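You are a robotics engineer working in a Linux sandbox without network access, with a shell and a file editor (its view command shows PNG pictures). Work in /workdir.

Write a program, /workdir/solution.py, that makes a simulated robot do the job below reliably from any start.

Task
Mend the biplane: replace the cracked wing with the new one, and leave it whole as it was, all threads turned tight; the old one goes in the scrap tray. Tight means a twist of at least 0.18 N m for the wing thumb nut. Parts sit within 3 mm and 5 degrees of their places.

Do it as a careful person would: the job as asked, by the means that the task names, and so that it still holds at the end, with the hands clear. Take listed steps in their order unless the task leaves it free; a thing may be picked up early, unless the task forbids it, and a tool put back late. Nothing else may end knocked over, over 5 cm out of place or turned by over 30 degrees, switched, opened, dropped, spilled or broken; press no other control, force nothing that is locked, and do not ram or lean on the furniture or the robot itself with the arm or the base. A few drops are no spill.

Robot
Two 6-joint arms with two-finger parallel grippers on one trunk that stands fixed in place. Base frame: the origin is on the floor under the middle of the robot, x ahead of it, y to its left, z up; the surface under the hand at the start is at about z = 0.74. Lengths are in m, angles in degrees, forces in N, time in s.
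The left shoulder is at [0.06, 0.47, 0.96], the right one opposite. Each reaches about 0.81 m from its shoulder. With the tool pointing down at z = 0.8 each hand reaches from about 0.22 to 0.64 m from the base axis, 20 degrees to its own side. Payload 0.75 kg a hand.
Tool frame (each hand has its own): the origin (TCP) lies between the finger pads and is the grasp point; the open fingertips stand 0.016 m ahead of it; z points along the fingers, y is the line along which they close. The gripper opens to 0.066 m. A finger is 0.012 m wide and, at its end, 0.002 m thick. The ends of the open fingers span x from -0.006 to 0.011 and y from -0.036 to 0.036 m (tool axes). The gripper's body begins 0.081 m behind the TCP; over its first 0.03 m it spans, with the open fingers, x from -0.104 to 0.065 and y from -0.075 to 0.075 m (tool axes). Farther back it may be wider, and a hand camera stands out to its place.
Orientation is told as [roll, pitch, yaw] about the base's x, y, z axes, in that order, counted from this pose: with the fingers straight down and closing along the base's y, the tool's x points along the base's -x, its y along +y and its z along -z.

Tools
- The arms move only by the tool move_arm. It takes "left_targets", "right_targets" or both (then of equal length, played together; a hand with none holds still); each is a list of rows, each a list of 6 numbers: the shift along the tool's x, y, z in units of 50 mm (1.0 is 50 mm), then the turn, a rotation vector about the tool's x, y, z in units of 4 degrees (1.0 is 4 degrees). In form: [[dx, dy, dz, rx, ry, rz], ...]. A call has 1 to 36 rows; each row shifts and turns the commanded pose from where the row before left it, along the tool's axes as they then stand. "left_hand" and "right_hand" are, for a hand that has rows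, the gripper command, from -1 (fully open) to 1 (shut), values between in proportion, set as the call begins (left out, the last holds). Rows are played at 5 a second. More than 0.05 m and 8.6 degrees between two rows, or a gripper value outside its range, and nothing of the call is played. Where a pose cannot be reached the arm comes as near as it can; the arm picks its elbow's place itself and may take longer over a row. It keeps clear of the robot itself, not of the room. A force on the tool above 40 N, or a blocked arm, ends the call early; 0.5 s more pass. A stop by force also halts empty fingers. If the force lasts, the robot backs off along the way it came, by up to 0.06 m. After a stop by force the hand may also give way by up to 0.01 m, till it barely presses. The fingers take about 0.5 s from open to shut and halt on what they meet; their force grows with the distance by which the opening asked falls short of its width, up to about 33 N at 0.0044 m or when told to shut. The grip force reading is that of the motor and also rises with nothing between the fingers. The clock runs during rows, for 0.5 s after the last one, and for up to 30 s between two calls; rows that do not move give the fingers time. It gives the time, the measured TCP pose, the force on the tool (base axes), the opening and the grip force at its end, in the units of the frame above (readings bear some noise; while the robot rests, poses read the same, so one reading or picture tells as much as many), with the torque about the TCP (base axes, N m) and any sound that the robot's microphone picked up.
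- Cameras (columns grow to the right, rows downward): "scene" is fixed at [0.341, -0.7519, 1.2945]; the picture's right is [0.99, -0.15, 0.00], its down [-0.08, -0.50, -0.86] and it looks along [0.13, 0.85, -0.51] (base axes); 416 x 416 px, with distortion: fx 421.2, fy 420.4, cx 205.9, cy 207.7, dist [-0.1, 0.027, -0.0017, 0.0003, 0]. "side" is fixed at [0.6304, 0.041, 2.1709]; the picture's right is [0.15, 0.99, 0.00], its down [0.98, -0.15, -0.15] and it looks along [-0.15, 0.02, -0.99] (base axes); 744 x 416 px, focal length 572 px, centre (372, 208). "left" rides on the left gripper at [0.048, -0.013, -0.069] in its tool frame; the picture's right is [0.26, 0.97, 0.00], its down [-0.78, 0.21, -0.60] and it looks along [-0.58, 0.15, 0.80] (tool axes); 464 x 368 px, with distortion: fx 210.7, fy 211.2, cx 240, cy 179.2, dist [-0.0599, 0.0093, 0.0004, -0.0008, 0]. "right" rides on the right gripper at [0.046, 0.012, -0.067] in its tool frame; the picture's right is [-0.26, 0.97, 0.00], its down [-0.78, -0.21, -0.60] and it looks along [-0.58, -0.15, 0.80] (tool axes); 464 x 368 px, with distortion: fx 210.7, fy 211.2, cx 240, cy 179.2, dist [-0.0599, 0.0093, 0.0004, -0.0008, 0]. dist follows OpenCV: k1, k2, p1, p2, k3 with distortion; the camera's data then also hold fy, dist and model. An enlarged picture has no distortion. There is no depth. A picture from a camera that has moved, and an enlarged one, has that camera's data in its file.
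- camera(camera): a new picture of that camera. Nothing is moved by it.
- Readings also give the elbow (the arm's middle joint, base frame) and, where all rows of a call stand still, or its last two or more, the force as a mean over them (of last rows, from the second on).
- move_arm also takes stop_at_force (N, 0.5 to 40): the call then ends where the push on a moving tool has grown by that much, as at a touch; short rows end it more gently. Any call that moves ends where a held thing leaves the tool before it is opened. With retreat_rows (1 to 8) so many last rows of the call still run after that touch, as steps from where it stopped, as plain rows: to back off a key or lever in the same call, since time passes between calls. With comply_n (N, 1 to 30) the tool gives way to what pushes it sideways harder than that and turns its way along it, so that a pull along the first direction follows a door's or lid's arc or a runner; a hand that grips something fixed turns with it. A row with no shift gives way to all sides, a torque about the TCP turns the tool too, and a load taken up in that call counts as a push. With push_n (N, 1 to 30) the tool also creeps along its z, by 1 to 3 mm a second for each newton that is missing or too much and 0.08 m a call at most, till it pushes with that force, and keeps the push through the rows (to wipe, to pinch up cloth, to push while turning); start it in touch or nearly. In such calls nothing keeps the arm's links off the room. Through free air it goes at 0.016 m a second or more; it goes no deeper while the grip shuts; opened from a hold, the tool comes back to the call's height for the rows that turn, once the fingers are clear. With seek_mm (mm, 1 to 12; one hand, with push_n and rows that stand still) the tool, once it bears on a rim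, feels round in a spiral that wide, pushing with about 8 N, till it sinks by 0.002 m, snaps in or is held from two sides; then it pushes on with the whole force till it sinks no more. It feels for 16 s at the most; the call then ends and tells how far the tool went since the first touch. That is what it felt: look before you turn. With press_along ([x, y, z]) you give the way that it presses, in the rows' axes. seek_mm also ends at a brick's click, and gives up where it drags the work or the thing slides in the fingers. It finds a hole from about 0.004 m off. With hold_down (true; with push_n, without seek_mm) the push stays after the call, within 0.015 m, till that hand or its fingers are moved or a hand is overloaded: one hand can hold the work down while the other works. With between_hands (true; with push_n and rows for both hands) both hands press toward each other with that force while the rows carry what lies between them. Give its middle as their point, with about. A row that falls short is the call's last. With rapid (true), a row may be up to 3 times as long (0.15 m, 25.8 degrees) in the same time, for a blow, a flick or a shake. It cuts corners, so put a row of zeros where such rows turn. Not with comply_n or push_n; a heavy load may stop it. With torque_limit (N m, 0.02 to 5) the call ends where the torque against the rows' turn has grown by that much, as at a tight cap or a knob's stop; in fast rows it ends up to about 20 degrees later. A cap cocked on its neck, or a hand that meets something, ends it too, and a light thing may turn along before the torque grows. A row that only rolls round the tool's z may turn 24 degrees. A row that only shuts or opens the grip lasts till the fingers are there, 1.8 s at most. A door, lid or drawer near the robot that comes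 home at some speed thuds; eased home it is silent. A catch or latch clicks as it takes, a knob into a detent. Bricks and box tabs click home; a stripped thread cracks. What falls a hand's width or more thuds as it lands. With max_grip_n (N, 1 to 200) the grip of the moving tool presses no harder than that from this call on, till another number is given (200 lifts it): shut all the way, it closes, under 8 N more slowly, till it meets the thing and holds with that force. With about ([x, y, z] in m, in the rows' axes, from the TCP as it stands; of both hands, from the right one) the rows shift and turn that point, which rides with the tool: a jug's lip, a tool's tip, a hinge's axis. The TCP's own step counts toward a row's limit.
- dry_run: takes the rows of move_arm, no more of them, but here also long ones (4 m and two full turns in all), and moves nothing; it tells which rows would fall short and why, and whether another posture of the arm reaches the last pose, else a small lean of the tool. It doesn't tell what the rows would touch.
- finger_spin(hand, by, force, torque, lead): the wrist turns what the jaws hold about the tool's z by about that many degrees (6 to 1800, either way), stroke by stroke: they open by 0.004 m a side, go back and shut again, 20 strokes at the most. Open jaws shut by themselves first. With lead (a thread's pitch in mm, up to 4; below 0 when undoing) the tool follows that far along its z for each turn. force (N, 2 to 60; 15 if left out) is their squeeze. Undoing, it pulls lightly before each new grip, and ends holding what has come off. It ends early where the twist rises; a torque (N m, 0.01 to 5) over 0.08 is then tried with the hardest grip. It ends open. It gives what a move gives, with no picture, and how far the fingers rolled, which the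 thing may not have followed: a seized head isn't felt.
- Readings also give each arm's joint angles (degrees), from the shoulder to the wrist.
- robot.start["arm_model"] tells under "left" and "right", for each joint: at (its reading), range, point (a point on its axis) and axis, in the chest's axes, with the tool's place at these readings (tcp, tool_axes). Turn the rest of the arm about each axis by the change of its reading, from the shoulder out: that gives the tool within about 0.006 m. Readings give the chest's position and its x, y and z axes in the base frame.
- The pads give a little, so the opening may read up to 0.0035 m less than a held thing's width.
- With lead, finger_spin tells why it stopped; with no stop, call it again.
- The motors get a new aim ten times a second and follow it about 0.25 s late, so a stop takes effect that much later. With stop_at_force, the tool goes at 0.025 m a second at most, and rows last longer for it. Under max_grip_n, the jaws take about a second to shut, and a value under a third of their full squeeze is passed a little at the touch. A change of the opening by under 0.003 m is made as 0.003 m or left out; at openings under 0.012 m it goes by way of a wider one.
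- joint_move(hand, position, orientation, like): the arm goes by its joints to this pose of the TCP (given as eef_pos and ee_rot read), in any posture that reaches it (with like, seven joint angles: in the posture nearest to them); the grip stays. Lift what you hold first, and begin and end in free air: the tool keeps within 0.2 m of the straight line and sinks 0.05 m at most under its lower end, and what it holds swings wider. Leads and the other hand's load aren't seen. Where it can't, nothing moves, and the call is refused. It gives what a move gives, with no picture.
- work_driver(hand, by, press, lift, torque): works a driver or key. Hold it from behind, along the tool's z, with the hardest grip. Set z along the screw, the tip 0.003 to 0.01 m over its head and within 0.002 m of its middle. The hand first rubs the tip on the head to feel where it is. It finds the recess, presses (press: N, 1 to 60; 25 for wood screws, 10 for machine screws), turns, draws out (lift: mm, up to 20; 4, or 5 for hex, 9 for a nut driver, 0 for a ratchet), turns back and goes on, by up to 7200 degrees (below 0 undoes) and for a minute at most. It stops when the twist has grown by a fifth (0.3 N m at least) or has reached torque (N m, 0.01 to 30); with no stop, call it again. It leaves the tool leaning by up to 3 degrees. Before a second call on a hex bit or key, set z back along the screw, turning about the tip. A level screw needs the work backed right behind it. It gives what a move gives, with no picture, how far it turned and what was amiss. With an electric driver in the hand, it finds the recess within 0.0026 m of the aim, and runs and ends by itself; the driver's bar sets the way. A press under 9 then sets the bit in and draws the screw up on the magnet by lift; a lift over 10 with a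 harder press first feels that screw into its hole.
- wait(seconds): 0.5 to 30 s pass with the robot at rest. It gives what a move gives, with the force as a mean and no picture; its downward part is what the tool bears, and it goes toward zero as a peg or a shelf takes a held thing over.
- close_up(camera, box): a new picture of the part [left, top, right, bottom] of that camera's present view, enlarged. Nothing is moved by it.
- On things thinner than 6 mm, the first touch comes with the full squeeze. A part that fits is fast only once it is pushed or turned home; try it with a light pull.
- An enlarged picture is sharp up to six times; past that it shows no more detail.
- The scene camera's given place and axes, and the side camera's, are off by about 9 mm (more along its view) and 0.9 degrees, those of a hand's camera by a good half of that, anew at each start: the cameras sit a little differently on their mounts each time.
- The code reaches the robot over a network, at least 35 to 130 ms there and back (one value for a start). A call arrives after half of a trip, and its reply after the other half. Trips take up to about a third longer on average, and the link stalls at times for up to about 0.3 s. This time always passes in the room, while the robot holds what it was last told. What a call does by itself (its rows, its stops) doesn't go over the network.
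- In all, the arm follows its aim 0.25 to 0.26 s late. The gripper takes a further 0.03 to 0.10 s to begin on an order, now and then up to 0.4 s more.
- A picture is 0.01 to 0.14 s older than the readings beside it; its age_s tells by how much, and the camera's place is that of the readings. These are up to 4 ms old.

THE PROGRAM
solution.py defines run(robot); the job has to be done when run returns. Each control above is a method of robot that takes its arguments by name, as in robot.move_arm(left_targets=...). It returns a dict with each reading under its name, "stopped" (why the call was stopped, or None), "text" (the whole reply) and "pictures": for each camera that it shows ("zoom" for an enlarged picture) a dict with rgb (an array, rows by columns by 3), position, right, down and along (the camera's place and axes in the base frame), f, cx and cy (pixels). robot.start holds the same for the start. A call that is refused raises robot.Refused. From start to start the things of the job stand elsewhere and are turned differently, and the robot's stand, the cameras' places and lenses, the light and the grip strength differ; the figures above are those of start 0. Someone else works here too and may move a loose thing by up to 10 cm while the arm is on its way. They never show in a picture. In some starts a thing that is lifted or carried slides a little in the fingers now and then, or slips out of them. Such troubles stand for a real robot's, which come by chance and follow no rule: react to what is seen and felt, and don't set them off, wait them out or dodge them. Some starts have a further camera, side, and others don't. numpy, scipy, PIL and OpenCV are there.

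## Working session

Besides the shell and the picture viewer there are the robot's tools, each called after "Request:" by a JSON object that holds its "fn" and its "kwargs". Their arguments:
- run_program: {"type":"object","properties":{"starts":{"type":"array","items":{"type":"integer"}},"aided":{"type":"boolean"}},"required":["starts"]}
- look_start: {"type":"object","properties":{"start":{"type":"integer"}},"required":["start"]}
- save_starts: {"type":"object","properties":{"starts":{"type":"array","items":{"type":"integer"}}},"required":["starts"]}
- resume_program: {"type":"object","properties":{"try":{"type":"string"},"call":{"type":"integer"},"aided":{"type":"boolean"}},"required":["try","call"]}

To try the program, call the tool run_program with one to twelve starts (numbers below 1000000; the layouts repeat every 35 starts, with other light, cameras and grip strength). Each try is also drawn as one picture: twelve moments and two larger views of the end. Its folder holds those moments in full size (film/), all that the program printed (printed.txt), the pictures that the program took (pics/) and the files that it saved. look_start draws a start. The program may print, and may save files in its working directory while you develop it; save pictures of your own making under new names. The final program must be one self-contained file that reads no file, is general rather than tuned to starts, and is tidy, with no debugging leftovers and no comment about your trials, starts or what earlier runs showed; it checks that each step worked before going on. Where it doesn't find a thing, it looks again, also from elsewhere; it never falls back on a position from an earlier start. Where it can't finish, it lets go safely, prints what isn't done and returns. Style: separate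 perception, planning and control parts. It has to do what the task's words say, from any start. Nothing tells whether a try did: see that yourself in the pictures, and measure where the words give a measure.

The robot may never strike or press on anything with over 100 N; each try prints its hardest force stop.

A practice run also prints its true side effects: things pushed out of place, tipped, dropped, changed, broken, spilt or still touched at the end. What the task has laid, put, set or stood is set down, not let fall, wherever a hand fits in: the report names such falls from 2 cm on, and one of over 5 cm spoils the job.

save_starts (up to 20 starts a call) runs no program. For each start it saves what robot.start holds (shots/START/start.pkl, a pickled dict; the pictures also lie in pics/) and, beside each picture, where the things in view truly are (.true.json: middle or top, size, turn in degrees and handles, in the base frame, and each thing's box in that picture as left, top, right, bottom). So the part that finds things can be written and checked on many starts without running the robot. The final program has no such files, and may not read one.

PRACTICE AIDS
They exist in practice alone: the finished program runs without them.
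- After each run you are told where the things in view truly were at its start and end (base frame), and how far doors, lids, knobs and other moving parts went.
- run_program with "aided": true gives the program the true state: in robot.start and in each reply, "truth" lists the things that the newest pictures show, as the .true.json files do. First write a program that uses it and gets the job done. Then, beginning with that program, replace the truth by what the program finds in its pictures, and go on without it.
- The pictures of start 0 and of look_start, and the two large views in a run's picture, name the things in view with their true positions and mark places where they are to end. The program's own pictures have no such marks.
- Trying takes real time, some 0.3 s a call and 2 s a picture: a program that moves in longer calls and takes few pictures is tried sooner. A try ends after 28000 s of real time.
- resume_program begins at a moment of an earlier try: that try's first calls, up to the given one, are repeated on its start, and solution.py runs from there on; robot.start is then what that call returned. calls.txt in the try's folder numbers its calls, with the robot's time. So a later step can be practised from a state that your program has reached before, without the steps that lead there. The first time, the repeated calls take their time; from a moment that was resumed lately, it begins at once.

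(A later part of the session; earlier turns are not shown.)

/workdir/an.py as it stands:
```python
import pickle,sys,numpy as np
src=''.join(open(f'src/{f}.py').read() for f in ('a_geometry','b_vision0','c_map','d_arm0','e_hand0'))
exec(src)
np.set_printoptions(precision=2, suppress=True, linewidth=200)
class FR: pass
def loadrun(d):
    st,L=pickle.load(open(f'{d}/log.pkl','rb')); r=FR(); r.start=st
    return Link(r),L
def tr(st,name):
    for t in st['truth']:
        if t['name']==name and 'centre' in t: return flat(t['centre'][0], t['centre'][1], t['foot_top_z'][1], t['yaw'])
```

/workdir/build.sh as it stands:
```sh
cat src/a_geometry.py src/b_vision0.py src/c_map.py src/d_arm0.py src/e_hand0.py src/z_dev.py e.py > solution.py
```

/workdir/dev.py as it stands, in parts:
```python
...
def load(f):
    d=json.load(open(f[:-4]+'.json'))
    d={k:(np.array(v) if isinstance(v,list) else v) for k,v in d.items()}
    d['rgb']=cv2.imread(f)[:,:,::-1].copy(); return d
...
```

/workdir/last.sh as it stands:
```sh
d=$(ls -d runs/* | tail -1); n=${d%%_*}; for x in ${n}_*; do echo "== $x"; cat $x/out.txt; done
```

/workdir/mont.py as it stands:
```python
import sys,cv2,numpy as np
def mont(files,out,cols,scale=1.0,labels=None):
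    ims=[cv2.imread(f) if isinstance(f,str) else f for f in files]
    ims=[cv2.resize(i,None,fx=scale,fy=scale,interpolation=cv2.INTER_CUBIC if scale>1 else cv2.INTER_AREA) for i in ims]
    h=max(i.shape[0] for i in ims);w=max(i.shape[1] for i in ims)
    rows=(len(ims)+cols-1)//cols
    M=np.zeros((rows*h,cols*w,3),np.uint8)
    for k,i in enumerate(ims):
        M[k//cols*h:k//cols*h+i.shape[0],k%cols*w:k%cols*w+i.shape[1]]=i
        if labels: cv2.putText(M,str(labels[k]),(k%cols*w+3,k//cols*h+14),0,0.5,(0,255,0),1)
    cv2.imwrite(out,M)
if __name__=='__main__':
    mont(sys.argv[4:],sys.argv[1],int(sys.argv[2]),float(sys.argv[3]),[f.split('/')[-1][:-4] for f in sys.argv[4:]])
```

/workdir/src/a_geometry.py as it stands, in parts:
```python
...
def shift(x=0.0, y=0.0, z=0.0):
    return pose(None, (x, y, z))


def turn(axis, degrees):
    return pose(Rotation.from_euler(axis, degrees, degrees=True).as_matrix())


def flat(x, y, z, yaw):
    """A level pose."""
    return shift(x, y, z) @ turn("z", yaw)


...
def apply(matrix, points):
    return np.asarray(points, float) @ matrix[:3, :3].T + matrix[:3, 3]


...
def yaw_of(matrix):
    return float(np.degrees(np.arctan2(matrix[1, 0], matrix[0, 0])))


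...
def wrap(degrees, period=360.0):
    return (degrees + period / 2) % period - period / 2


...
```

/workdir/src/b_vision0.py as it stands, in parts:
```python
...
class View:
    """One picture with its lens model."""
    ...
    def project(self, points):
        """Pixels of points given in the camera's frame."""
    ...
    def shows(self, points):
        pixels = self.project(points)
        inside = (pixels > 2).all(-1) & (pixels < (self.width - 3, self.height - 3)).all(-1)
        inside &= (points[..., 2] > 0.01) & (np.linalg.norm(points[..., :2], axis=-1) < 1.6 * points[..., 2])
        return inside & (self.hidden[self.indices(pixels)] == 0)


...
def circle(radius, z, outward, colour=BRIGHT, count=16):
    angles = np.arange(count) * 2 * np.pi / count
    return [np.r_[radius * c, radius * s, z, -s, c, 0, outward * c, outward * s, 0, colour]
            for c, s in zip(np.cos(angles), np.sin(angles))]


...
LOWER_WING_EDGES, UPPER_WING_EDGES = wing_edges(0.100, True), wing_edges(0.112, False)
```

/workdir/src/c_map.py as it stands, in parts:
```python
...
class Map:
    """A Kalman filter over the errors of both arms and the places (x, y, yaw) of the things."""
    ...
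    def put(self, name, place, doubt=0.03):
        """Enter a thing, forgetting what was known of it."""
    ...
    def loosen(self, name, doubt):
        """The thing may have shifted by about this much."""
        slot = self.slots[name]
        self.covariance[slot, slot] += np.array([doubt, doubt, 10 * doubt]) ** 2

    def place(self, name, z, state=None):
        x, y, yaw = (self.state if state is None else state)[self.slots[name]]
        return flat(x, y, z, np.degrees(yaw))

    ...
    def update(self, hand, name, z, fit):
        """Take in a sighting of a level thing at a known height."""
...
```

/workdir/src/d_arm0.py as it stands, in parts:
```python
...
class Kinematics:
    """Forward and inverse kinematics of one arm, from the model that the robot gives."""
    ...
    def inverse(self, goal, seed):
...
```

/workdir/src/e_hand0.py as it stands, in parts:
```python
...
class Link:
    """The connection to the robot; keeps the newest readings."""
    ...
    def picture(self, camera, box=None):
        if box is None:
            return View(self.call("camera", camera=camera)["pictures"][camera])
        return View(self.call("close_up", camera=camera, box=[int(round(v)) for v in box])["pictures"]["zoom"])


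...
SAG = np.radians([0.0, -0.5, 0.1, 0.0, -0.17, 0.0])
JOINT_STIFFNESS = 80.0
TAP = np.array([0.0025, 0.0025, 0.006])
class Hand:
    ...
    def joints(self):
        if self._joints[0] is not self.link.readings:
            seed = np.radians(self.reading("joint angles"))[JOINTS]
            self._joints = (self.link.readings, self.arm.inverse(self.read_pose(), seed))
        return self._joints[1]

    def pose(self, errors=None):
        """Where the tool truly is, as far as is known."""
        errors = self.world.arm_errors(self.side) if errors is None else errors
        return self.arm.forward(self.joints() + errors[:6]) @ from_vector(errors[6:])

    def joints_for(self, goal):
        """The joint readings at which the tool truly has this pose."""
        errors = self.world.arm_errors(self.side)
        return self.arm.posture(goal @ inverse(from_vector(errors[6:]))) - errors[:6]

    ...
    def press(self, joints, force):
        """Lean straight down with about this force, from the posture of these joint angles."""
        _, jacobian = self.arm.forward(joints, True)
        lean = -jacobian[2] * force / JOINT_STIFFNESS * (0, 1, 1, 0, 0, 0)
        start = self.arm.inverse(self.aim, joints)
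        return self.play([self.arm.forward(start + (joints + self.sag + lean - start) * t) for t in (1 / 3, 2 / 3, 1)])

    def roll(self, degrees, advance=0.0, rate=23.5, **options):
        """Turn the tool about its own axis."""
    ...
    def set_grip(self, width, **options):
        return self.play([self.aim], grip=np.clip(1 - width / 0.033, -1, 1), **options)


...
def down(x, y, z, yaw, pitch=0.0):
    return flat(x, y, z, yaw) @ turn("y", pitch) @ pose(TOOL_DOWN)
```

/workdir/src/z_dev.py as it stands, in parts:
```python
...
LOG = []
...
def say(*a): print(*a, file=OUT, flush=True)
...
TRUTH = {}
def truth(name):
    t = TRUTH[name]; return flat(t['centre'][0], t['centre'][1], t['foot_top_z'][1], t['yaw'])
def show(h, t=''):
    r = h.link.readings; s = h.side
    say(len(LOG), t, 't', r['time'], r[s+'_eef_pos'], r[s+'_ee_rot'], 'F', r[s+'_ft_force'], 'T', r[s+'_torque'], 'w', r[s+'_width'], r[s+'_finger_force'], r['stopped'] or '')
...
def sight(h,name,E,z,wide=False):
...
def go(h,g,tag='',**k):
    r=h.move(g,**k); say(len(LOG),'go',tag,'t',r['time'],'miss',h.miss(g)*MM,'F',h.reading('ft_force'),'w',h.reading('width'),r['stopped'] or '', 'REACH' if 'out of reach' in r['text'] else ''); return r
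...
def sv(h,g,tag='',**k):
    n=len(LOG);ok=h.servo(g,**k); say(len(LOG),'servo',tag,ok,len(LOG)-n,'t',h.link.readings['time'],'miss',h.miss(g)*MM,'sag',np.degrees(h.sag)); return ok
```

View /workdir/tmp/m.png

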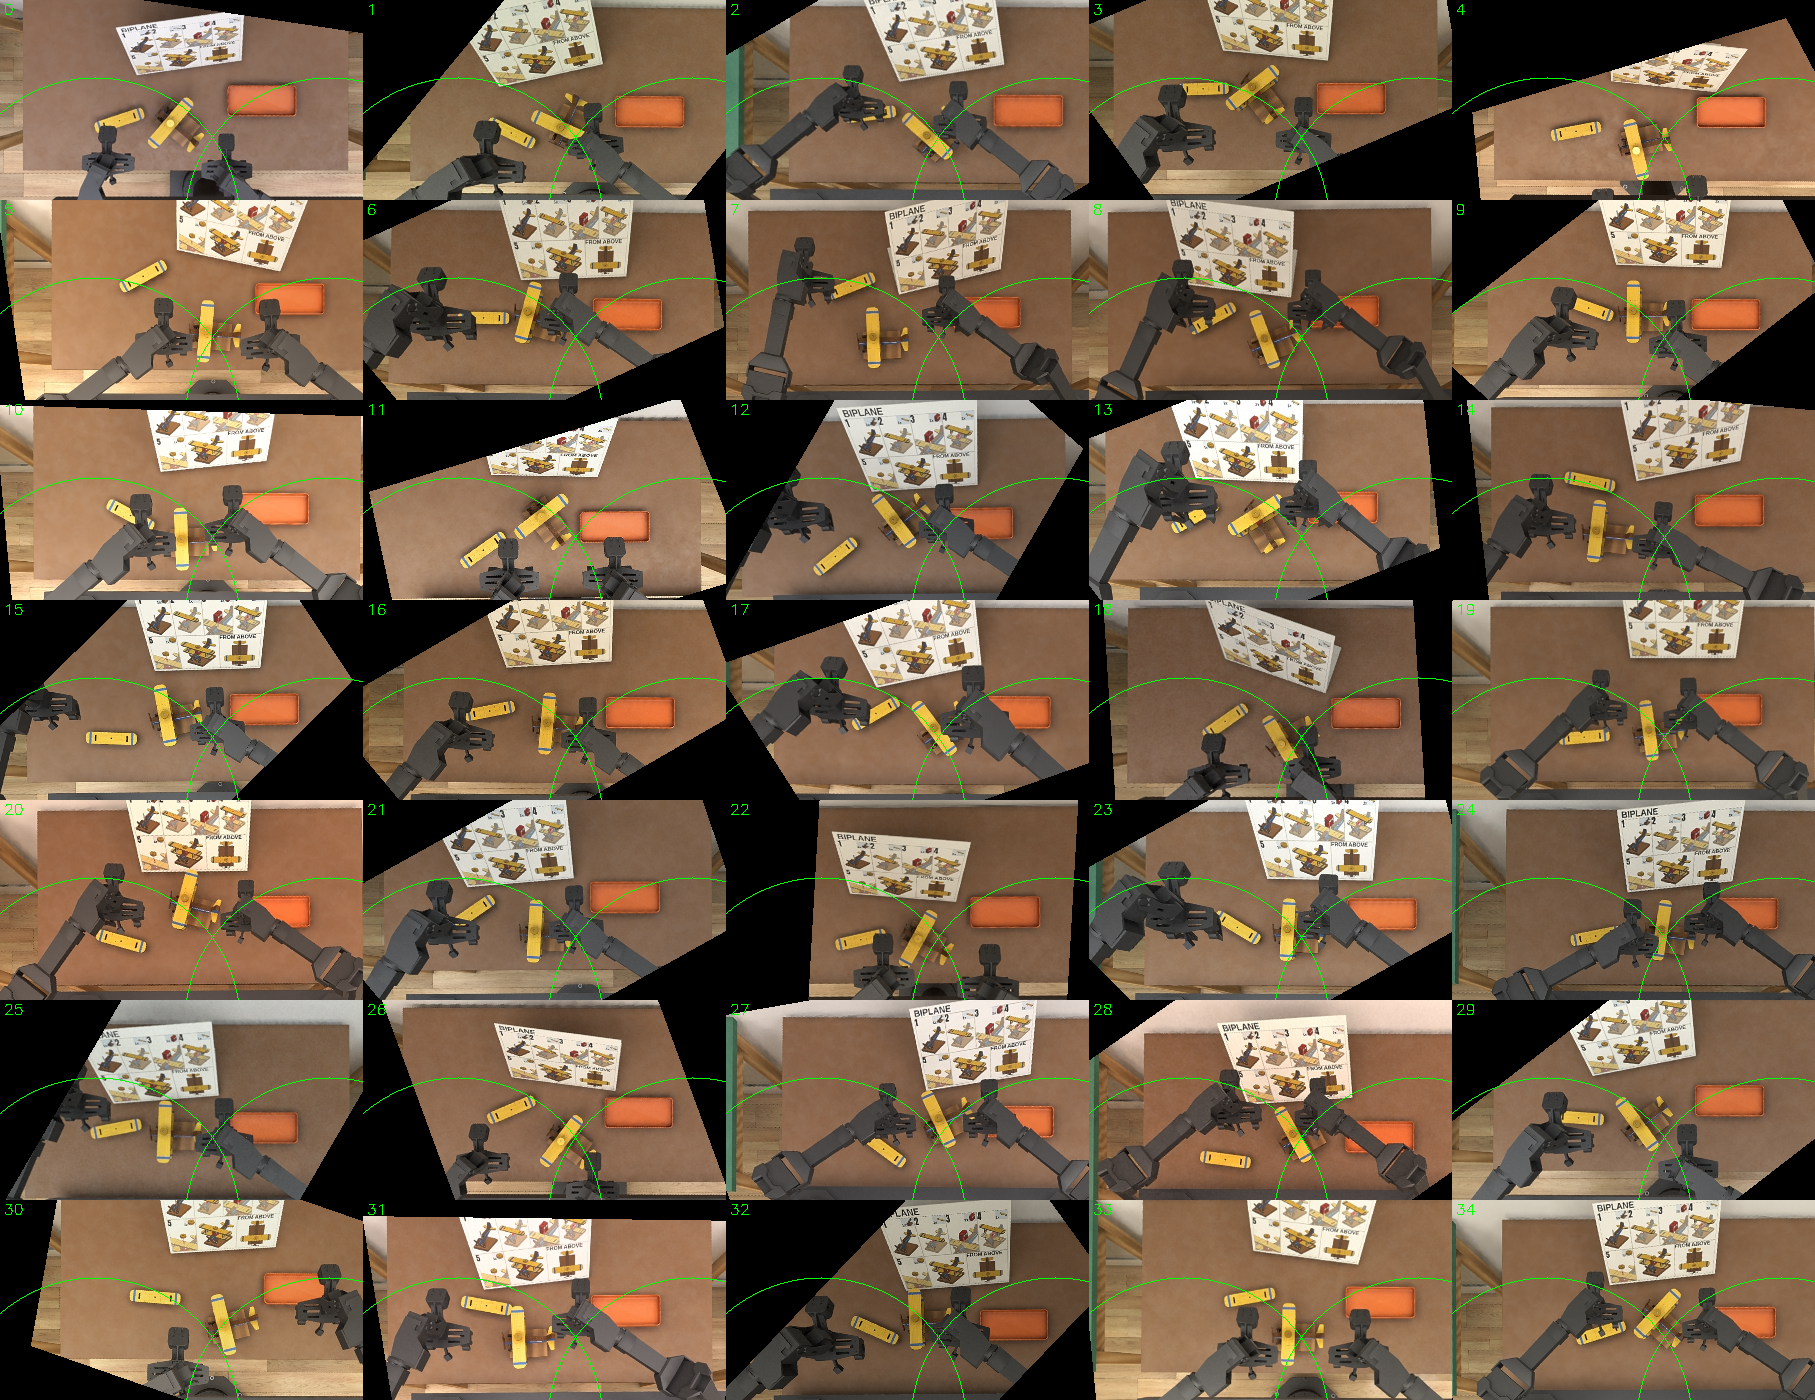

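```bash
cd /workdir && sed -i 's/JOINT_STIFFNESS = 80.0/JOINT_STIFFNESS = 220.0/' src/e_hand0.py && cat >> src/z_dev.py <<'E'
def tt(*names): say('   truth',[(n,TRUTH[n]['centre'],TRUTH[n]['yaw'],TRUTH[n]['tilt']) for n in names])
def checkpoint(tag,W,*hands,**more):
    pickle.dump(dict(call=len(LOG)+BASE[0],W=W.__dict__,hands=[{k:v for k,v in h.__dict__.items() if k not in('link','world','arm','_joints')} for h in hands],start={k:v for k,v in hands[0].link.start.items()},truth=TRUTH,more=more),open(f'ck_{tag}.pkl','wb'))
    say('CHECKPOINT',tag,len(LOG)+BASE[0])
BASE=[0]
def restore(robot,blob):
    import base64,zlib
    c=pickle.loads(zlib.decompress(base64.b64decode(blob)));link=Link(robot);link.start=c['start'];BASE[0]=c['call']
    W=Map();W.__dict__.update(c['W']);hs=[]
    for k,v in c['truth'].items(): TRUTH.setdefault(k,v)
    for d in c['hands']:
        h=Hand.__new__(Hand);h.__dict__.update(d);h.link=link;h.world=W;h.arm=Kinematics(link.start,h.side);h._joints=(None,None);hs.append(h)
    return link,W,hs,c['more']
E
cat > blob.py <<'E'
import sys,pickle,base64,zlib
c=pickle.load(open(sys.argv[1],'rb'));c['start'].pop('pictures',None)
open('blob.txt','w').write('BLOB=%r\n'%base64.b64encode(zlib.compress(pickle.dumps(c))).decode());print('call',c['call'])
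E
touch blob.txt; echo 'cat src/a_geometry.py src/b_vision0.py src/c_map.py src/d_arm0.py src/e_hand0.py src/z_dev.py blob.txt e.py > solution.py' > build.sh
cat > e.py <<'E'
def experiment(robot):
    link=Link(robot);W=Map();h=Hand(link,W,'left');R=Hand(link,W,'right')
    U=truth('upper wing');W.put('plane',U)
    def at(x,y,z,yaw=0,pitch=0):
        P=W.place('plane',z); a=wrap(yaw_of(P),180)
        return flat(P[0,3],P[1,3],z,a)@down(x,y,0,yaw,pitch)
    def roll_at(z,q5):
        g=at(0,0,z); return g@turn('z',q5-np.degrees(h.joints_for(g)[5]))
    look=lambda w=False:sight(h,'plane',UPPER_WING_EDGES,.846,w)
    def park(x,y,z,yaw):
        p=h.pose();go(h,shift(z=.93-p[2,3])@p,'up',step=.01);link.picture('left');link.picture('scene')
        go(h,down(x,y,.93,yaw));go(h,down(x,y,z+.01,yaw));link.picture('left');go(h,down(x,y,z-.002,yaw),'down',step=.004);link.picture('left')
        h.set_grip(.066);link.picture('left');go(h,down(x,y,z+.05,yaw));link.picture('left');go(h,down(x,y,.93,yaw))
    go(h,at(0,0,.97))
    go(h,at(0.0,0,.93));look(True)
    go(h,at(0.04,0,.92,-60));look()
    go(h,at(-0.0,0.03,.92,-60));look()
    go(h,roll_at(.89,160));look()
    go(h,roll_at(.866,160));look()
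    for k in range(7):
        z=.8655+k*.0009
        if k: go(h,roll_at(z,160))
        sv(h,roll_at(z,160),tolerance=.0008)
        h.set_grip(0);q=h.joints();rest=325
        if k==0:
            h.press(q,18);h.roll(-30,rate=4);rest-=30;q[5]=h.joints()[5]
        h.press(q,6);h.roll(-rest);h.press(h.joints(),0)
        if k<6: h.set_grip(.045);h.roll(325)
    zn=h.pose()[2,3]-.852
    park(.33,.36,.74+zn,60);tt('wing thumb nut','upper wing')
    W.loosen('plane',.003)
    go(h,at(0,0,.92));look();go(h,at(.02,0,.87));look();link.picture('left',(190,60,310,156))
    g=at(.02,0,.852);go(h,g);sv(h,g,tolerance=.0008);look();h.set_grip(0);show(h,'grip');link.picture('left')
    park(.40,.56,.74+h.pose()[2,3]-.798,0);tt('upper wing','red cabin block')
    go(h,at(0,0,.92));link.picture('left');go(h,at(0,0,.88));link.picture('left');link.picture('left',(150,90,330,234))
    go(h,at(0,0,.88,-70));link.picture('left');link.picture('left',(150,90,330,234));go(h,at(0,0,.88))
    g=at(0.003,0,.840);go(h,g);sv(h,g,tolerance=.0008);link.picture('left');h.set_grip(0);show(h,'grip');link.picture('left')
    park(.33,.44,.74+h.pose()[2,3]-.804,0);tt('cracked wing','red cabin block')
    go(h,at(0,0,.90));sight(h,'plane',LOWER_WING_EDGES,.804);go(h,at(.024,0,.84));sight(h,'plane',LOWER_WING_EDGES,.804)
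    checkpoint('a',W,h,R)
    g=at(.024,0,.811);go(h,g);sv(h,g,tolerance=.0008);link.picture('left');h.set_grip(0);show(h,'grip');link.picture('left')
    for z in(.83,.85,.88): go(h,at(.024,0,z),step=.008);link.picture('left');tt('cracked wing','biplane fuselage')
    park(.55,.54,.74+.811-.798,0);tt('cracked wing','biplane fuselage')
    for a in((0,0,.9,0),(0,0,.87,0),(0.02,0,.88,0),(0,0,.88,-45),(0,0,.88,-90),(0,0,.88,-135),(0,0,.88,180),(0,0,.88,90),(-.04,0,.86,0)):
        go(h,shift(z=.03)@at(*a));go(h,at(*a));link.picture('left');link.picture('left',(150,70,330,214))
    checkpoint('b',W,h,R)
E
sh build.sh
```

```text
(no output)
```

Request:
{"fn": "run_program", "kwargs": {"starts": [0], "aided": true}}

```text
start 0: the program ran to its end; ended at 237 s after 193 calls; force stops 0; side effects: none; picture: runs/016_start0/film.png
truly, at the start (base frame, m): biplane fuselage middle [0.451, 0.126, 0.799], turned 140.0 degrees; new wing middle [0.472, 0.361, 0.757], turned -72.0 degrees; red cabin block middle [0.473, 0.152, 0.822], turned 140.0 degrees; upper wing middle [0.473, 0.152, 0.822], turned 140.0 degrees; wing thumb nut middle [0.473, 0.152, 0.852], turned 140.0 degrees; cracked wing middle [0.473, 0.152, 0.801], turned 140.0 degrees; scrap tray top [0.55, -0.2, 0.744], turned -90.0 degrees; scrap tray middle [0.55, -0.2, 0.751], turned -90.0 degrees
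truly, at the end (base frame, m): biplane fuselage middle [0.453, 0.127, 0.799], turned 143.0 degrees; new wing middle [0.472, 0.361, 0.757], turned -72.0 degrees; red cabin block middle [0.333, 0.438, 0.758], turned -179.0 degrees; upper wing middle [0.374, 0.554, 0.764], turned -180.0 degrees; wing thumb nut middle [0.337, 0.356, 0.746], turned -179.0 degrees; cracked wing middle [0.547, 0.525, 0.743], turned -169.0 degrees; scrap tray top [0.55, -0.2, 0.744], turned -90.0 degrees; wing rest middle [0.472, 0.361, 0.747], turned -72.0 degrees; leaflet middle [0.776, 0.101, 0.873], turned -82.0 degrees; scrap tray middle [0.55, -0.2, 0.751], turned -90.0 degrees
EXC
```

```bash
cd /workdir && sh last.sh | cut -c1-170 | tail -n +24 | grep -v '^[0-9]* go  t'; ls runs/016_start0/pics | grep png | tr '\n' ' '
```

```text
64 servo  True 0 t 101.2 miss [ 0.89  0.12  0.81  0.1  -0.22  0.23] sag [-0.02 -0.6   0.21  0.03 -0.18 -0.11]
69 go up t 110.1 miss [-0.35  0.24  1.38 -0.11 -0.04  0.07] F [-3.2, 2.4, -2.4] w 0.0266  
75 go down t 117.0 miss [-0.67  0.61 -1.86  0.22  0.1  -0.27] F [-2.8, 0.7, 2.8] w 0.0266  
   truth [('wing thumb nut', [0.337, 0.356, 0.746], -179.0, 0), ('upper wing', [0.475, 0.152, 0.822], 141.0, 0)]
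  sight plane 147 157 inn [-0.25 -0.57  0.52 -0.1   0.35  1.79] chi 1.7 err [-0.02  0.04  0.13 -0.8   2.69 -1.72]
  sight plane 124 141 inn [-0.62  0.02 -0.39  0.1  -0.21  0.  ] chi 1.1 err [-0.01 -0.04  0.21 -0.8   2.61 -1.69]
88 servo  True 1 t 129.0 miss [-0.87  0.08  0.76 -0.27 -0.33  0.02] sag [-0.05 -0.37  0.15  0.03 -0.17 -0.  ]
  sight plane 111 139 inn [-0.83 -0.   -0.04 -0.1  -0.2   0.09] chi 1.2 err [-0.01 -0.05  0.23 -0.82  2.55 -1.68]
90 grip t 130.6 [0.4876, 0.1343, 0.8514] [-0.6, -2.3, -36.6] F [11.1, -10.0, 2.2] T [0.23, 0.23, 0.02] w 0.0448 32.8 
92 go up t 133.3 miss [-0.83  0.41  6.18 -0.47 -0.4  -0.08] F [13.7, -10.1, 0.7] w 0.0448  
98 go down t 141.2 miss [ 0.03  4.31 -1.85  0.72  0.22 -0.27] F [-3.5, -0.8, 5.3] w 0.0448  
   truth [('upper wing', [0.391, 0.553, 0.764], -179.0, 0), ('red cabin block', [0.474, 0.153, 0.822], 142.0, 0)]
120 servo  True 6 t 164.7 miss [-0.32 -0.14  0.24 -0.44  0.4   0.3 ] sag [-0.02 -0.19 -0.22 -0.17 -0.11  0.01]
122 grip t 166.2 [0.4762, 0.1439, 0.8425] [0.1, -2.7, -36.9] F [-8.7, 7.5, -0.4] T [-0.2, -0.2, 0.0] w 0.0441 32.7 
124 go up t 169.0 miss [-1.36  1.18  4.97 -0.31 -0.02  0.11] F [-0.7, 0.4, -2.4] w 0.0441  
130 go down t 176.3 miss [ 0.3   1.26 -1.28  0.05 -0.47  0.  ] F [-4.3, -0.2, -0.2] w 0.0437  
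   truth [('cracked wing', [0.474, 0.153, 0.801], 142.0, 0), ('red cabin block', [0.333, 0.438, 0.758], -179.0, 0)]
  sight plane 182 208 inn [ 1.29 -1.   -0.36 -0.19 -0.19  0.61] chi 32.7 err [ 0.01  0.14 -0.13 -0.68  2.6  -1.97]
  sight plane 153 175 inn [ 0.92 -0.66 -0.07 -0.36  0.    0.45] chi 18.2 err [ 0.04  0.01  0.06 -0.68  2.54 -1.7 ]
CHECKPOINT a 140
147 servo  True 6 t 193.0 miss [-0.43 -0.61  1.45 -0.74  0.7  -0.19] sag [-0.01 -0.24  0.03 -0.13 -0.14  0.17]
149 grip t 194.5 [0.4903, 0.1321, 0.8102] [0.5, -2.6, -36.3] F [-7.7, 5.7, -0.2] T [-0.07, -0.22, -0.02] w 0.0448 32.6 
   truth [('cracked wing', [0.473, 0.154, 0.815], 142.0, 1), ('biplane fuselage', [0.453, 0.127, 0.799], 143.0, 0)]
   truth [('cracked wing', [0.474, 0.154, 0.837], 142.0, 1), ('biplane fuselage', [0.453, 0.127, 0.799], 143.0, 0)]
   truth [('cracked wing', [0.474, 0.153, 0.868], 142.0, 1), ('biplane fuselage', [0.453, 0.127, 0.799], 143.0, 0)]
157 go up t 202.3 miss [ 0.01 -0.32  3.22 -0.38  0.03 -0.11] F [11.1, -8.6, 0.8] w 0.0448  
163 go down t 210.6 miss [-11.84   3.59 -19.57   0.17   2.57   0.07] F [0.1, -0.3, 15.8] w 0.0448  
   truth [('cracked wing', [0.547, 0.525, 0.743], -169.0, 0), ('biplane fuselage', [0.453, 0.127, 0.799], 143.0, 0)]
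Traceback (most recent call last):
  File "solution.py", line 634, in run
    try: experiment(robot)
         ~~~~~~~~~~^^^^^^^
  File "solution.py", line 713, in experiment
    go(h,shift(z=.03)@at(*a));go(h,at(*a));link.picture('left');link.picture('left',(150,70,330,214))
    ~~^^^^^^^^^^^^^^^^^^^^^^^
  File "solution.py", line 650, in go
    r=h.move(g,**k); say(len(LOG),'go',tag,'t',r['time'],'miss',h.miss(g)*MM,'F',h.reading('ft_force'),'w',h.reading('width'),r['stopped'] or '', 'REACH' if 'out of reach
  File "solution.py", line 540, in move
    raise Setback(f"the {self.side} hand does not reach {goal[:3, 3].round(3)}")
<run_path>.Setback: the left hand does not reach [0.47 0.15 0.91]

000_left.png 000_right.png 000_scene.png 000_side.png 003_left.png 006_left.png 008_left.png 011_left.png 013_left.png 087_left.png 088_scene.png 091_left.png 094_left.png 096_left.png 098_left.png 102_left.png 104_left.png 105_zoom.png 108_left.png 110_left.png 113_left.png 114_scene.png 117_left.png 120_left.png 122_left.png 124_left.png 128_left.png 130_left.png 131_zoom.png 133_left.png 134_zoom.png 144_left.png 146_left.png 149_left.png 150_scene.png 153_left.png 155_left.png 157_left.png 160_left.png 163_left.png 165_left.png 174_left.png 176_left.png 178_left.png 180_left.png 183_left.png 185_left.png 186_scene.png 189_left.png 191_left.png 193_left.png 196_left.png 200_left.png 201_zoom.png 204_left.png 205_zoom.png 209_left.png 210_zoom.png 213_left.png 214_zoom.png 217_left.png 218_zoom.png 222_left.png 223_zoom.png 
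```

```bash
cd /workdir/runs/016_start0/pics; python3 ../../../mont.py ../../../tmp/m.png 4 1 087_left.png 094_left.png 098_left.png 104_left.png 110_left.png 113_left.png 124_left.png 130_left.png 131_zoom.png 134_zoom.png 146_left.png 149_left.png 157_left.png 163_left.png 176_left.png 183_left.png; python3 ../../../mont.py ../../../tmp/m2.png 4 1 200_left.png 201_zoom.png 204_left.png 205_zoom.png 213_left.png 214_zoom.png 217_left.png 218_zoom.png 222_left.png 223_zoom.png 114_scene.png 186_scene.png
```

```text
(no output)
```

View /workdir/tmp/m.png

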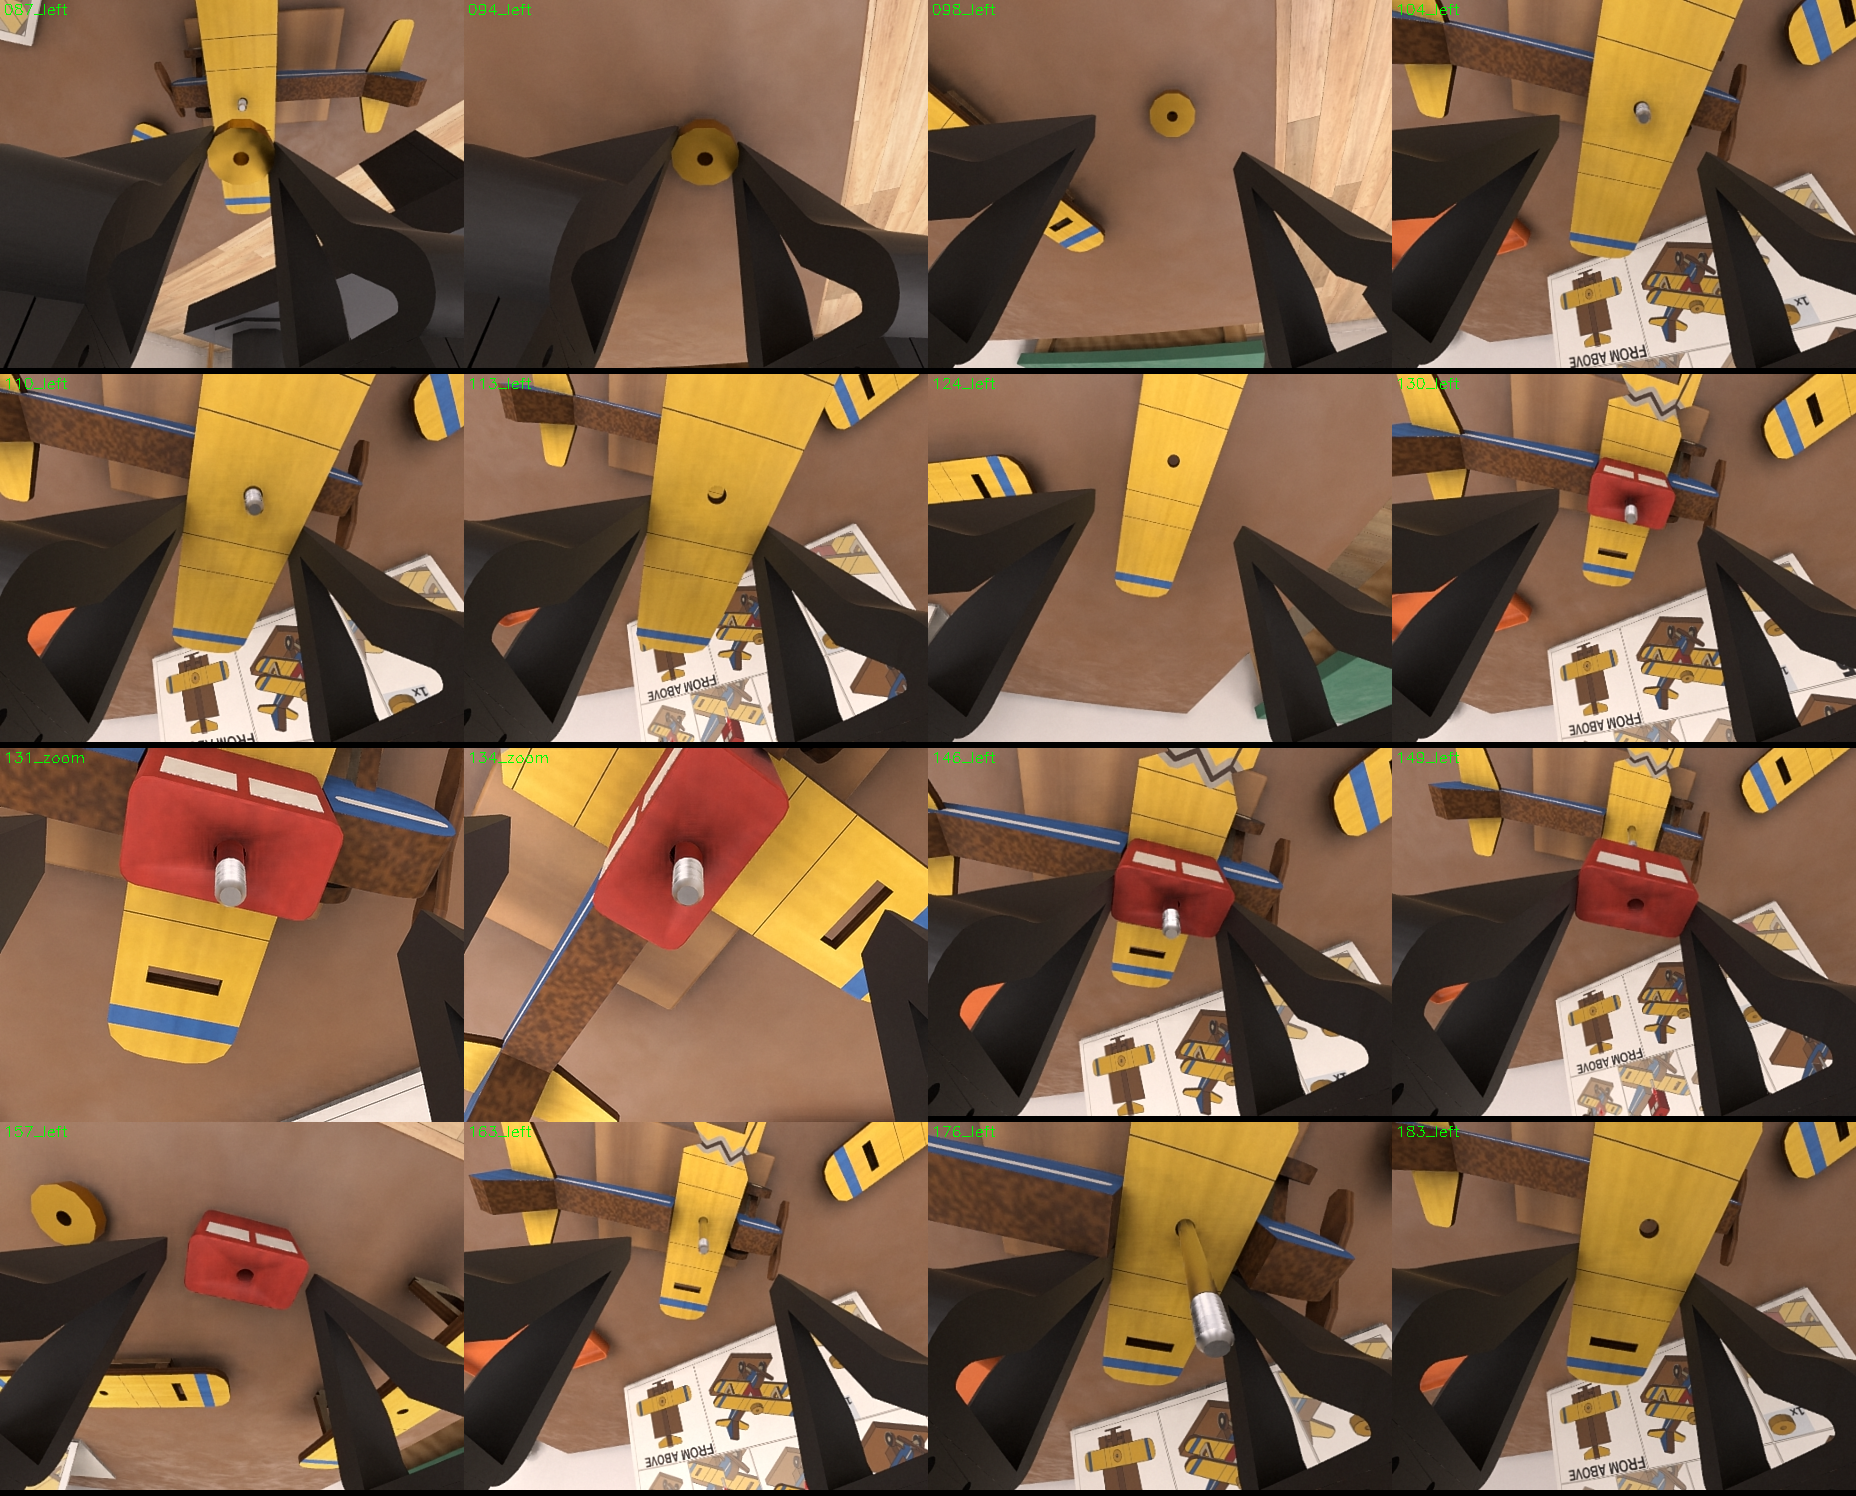

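View /workdir/tmp/m2.png

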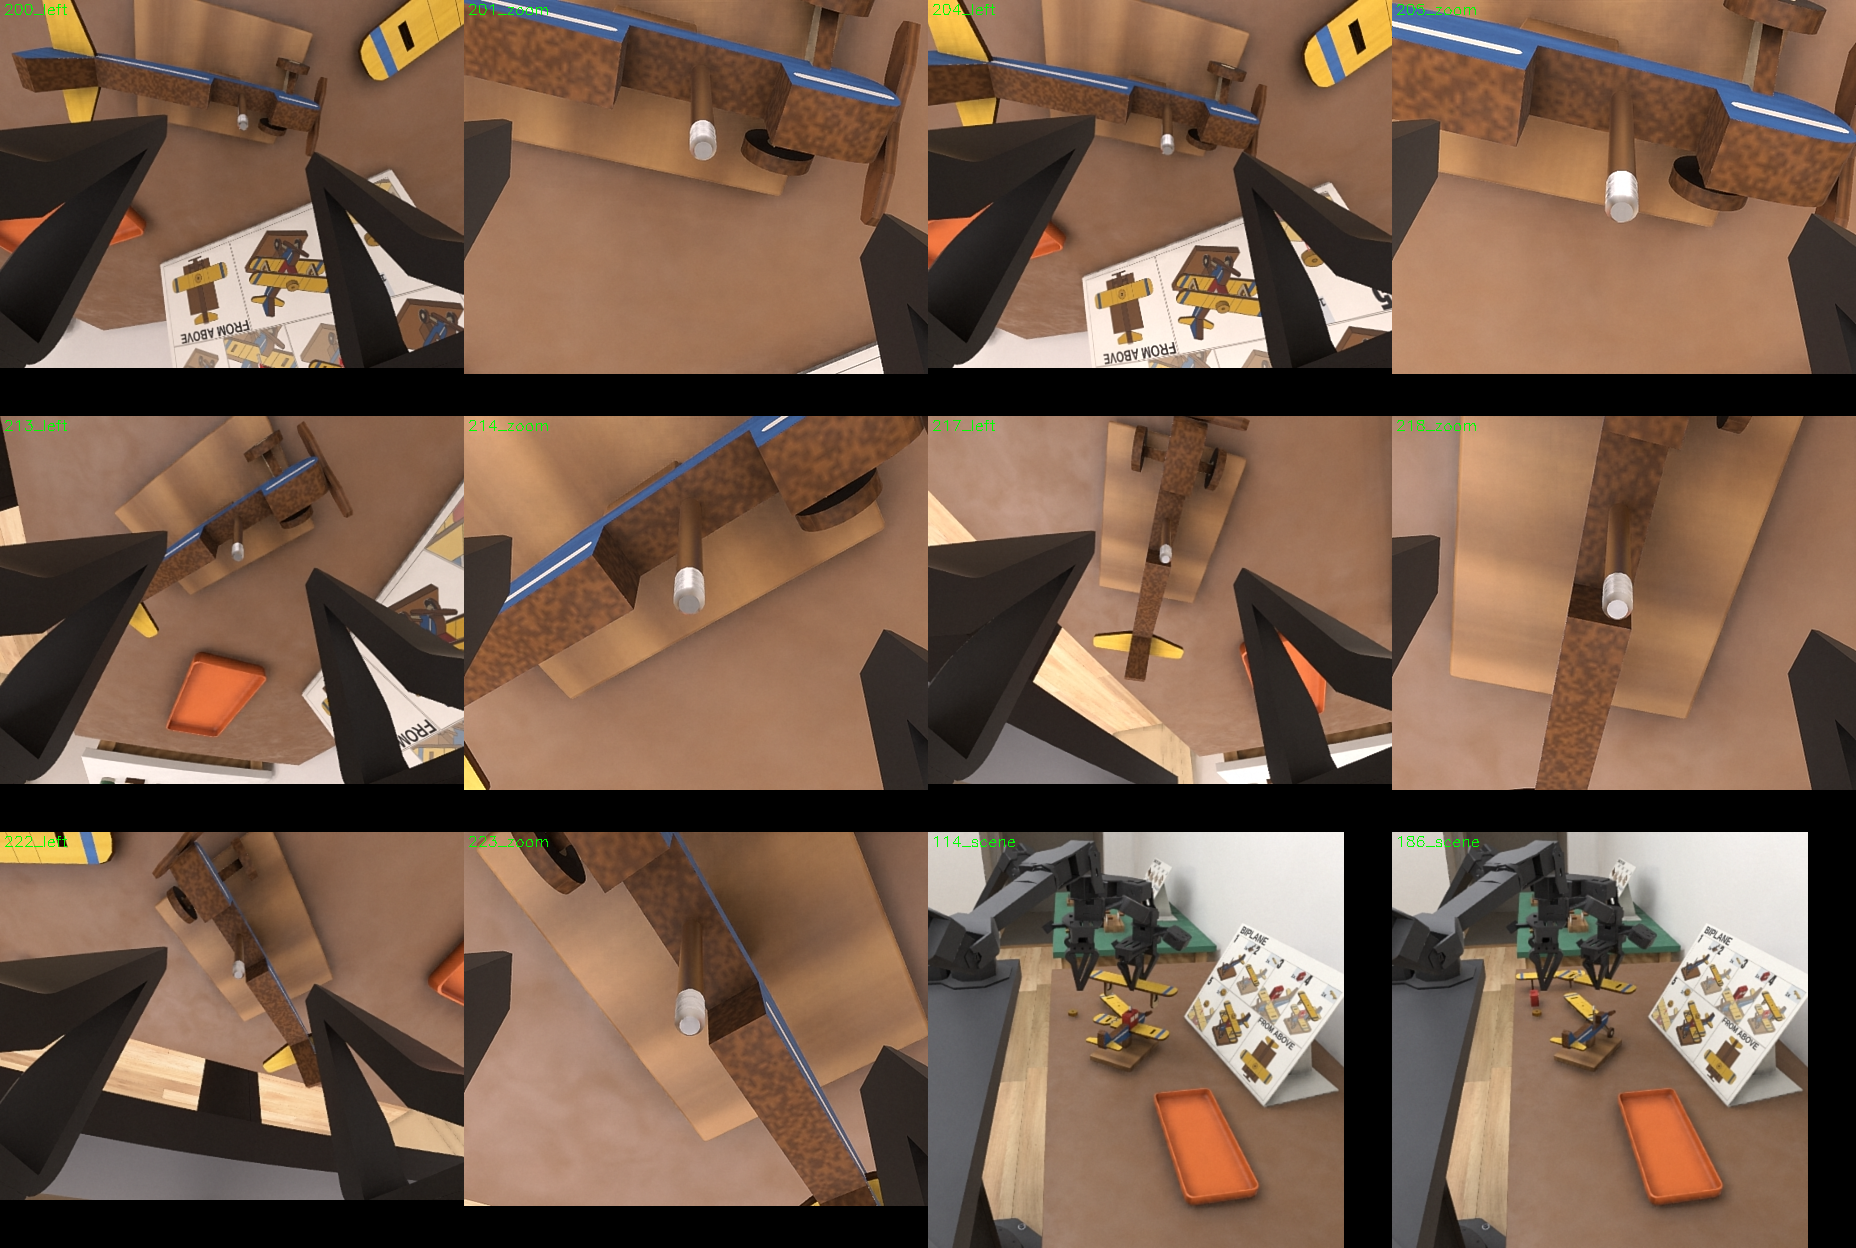

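```bash
cd /workdir && cat >> an.py <<'E'
def ck(d,tag):
    c=pickle.load(open(f'{d}/ck_{tag}.pkl','rb'));r=FR();r.start=c['start'];link=Link(r)
    W=Map();W.__dict__.update(c['W']);hs=[]
    for x in c['hands']:
        h=Hand.__new__(Hand);h.__dict__.update(x);h.link=link;h.world=W;h.arm=Kinematics(link.start,h.side);h._joints=(None,None);hs.append(h)
    return link,W,hs
def views(d,h):
    st,L=pickle.load(open(f'{d}/log.pkl','rb'));out={}
    for n,name,k,r,rd in L:
        if name in('camera','close_up') and k['camera']==h.side:
            h.link.readings=rd;v=View(list(r['pictures'].values())[0]);v.rd=rd
            base=View(st['pictures'][h.side]) if False else None
            if name=='camera': last=v; v.cam=h.pose()@h.mount
            else: v.cam=last.cam@inverse(last.given)@v.given
            v.zoom=name!='camera';v.tool=h.pose();out[n]=v
    return out
def rect(v,T,ur,vr,res=.0002,tick=.01):
    us=np.arange(ur[0],ur[1],res);vs=np.arange(vr[1],vr[0],-res);U,V=np.meshgrid(us,vs)
    P=apply(T,np.stack([U,V,0*U],-1));uv=v.project(P).astype(np.float32)
    im=(cv2.remap(v.rgb,uv[...,0],uv[...,1],cv2.INTER_CUBIC)*v.shows(P)[...,None]).clip(0,255)[...,::-1].astype(np.uint8).copy()
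    for a in np.arange(np.ceil(ur[0]/tick),ur[1]/tick):
        for b in np.arange(np.ceil(vr[0]/tick),vr[1]/tick):
            cv2.circle(im,(int(round((a*tick-ur[0])/res)),int(round((vr[1]-b*tick)/res))),1,(0,255,0),-1)
        cv2.putText(im,str(int(round(a*tick*1000))),(int((a*tick-ur[0])/res),10),0,.35,(0,255,255))
    for b in np.arange(np.ceil(vr[0]/tick),vr[1]/tick): cv2.putText(im,str(int(round(b*tick*1000))),(0,int((vr[1]-b*tick)/res)),0,.35,(0,255,255))
    return im
from mont import mont
E
cat > t11.py <<'E'
from an import *
d='runs/016_start0';link,W,(h,R)=ck(d,'a');V=views(d,h);print([(n,v.zoom) for n,v in V.items()])
P=W.place('plane',0)@turn('z',1);print(P[:3,3],yaw_of(P))
ns=[n for n in V if n>168 and not V[n].zoom]
for n in ns: print(n,(inverse(P)@V[n].cam)[:3,3]*1000)
side=lambda x:P@pose(np.array([[0,0,1],[1,0,0],[0,1,0.]]),(x,0,0))
topp=lambda z:P@shift(z=z)@turn('z',90)
ims=[rect(V[n],inverse(V[n].cam)@side(.009),(-.08,.145),(.74,.87),.00025) for n in (ns[1],ns[3])]+[rect(V[n],inverse(V[n].cam)@topp(.82),(-.08,.145),(-.065,.065),.00025) for n in (ns[1],ns[2],ns[3],ns[4])]
mont(ims,'tmp/m.png',2)
E
python3 t11.py
```

```text
[(3, False), (5, False), (7, False), (9, False), (11, False), (70, False), (74, False), (76, False), (78, False), (80, False), (83, False), (85, False), (86, True), (89, False), (91, False), (93, False), (97, False), (99, False), (101, False), (103, False), (106, False), (108, False), (109, True), (111, False), (112, True), (121, False), (123, False), (125, False), (129, False), (131, False), (133, False), (135, False), (138, False), (140, False), (148, False), (150, False), (152, False), (154, False), (156, False), (158, False), (162, False), (164, False), (166, False), (168, False), (172, False), (173, True), (176, False), (177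, True), (180, False), (181, True), (184, False), (185, True), (188, False), (189, True), (192, False), (193, True)]
[0.47 0.15 0.  ] 142.63833090075653
172 [ 45.59  12.22 969.47]
176 [ 45.75  10.37 939.79]
180 [ 24.57  10.41 947.87]
184 [ 39.47 -24.49 949.19]
188 [ 11.19 -45.62 949.79]
192 [-23.42 -40.34 950.48]
```

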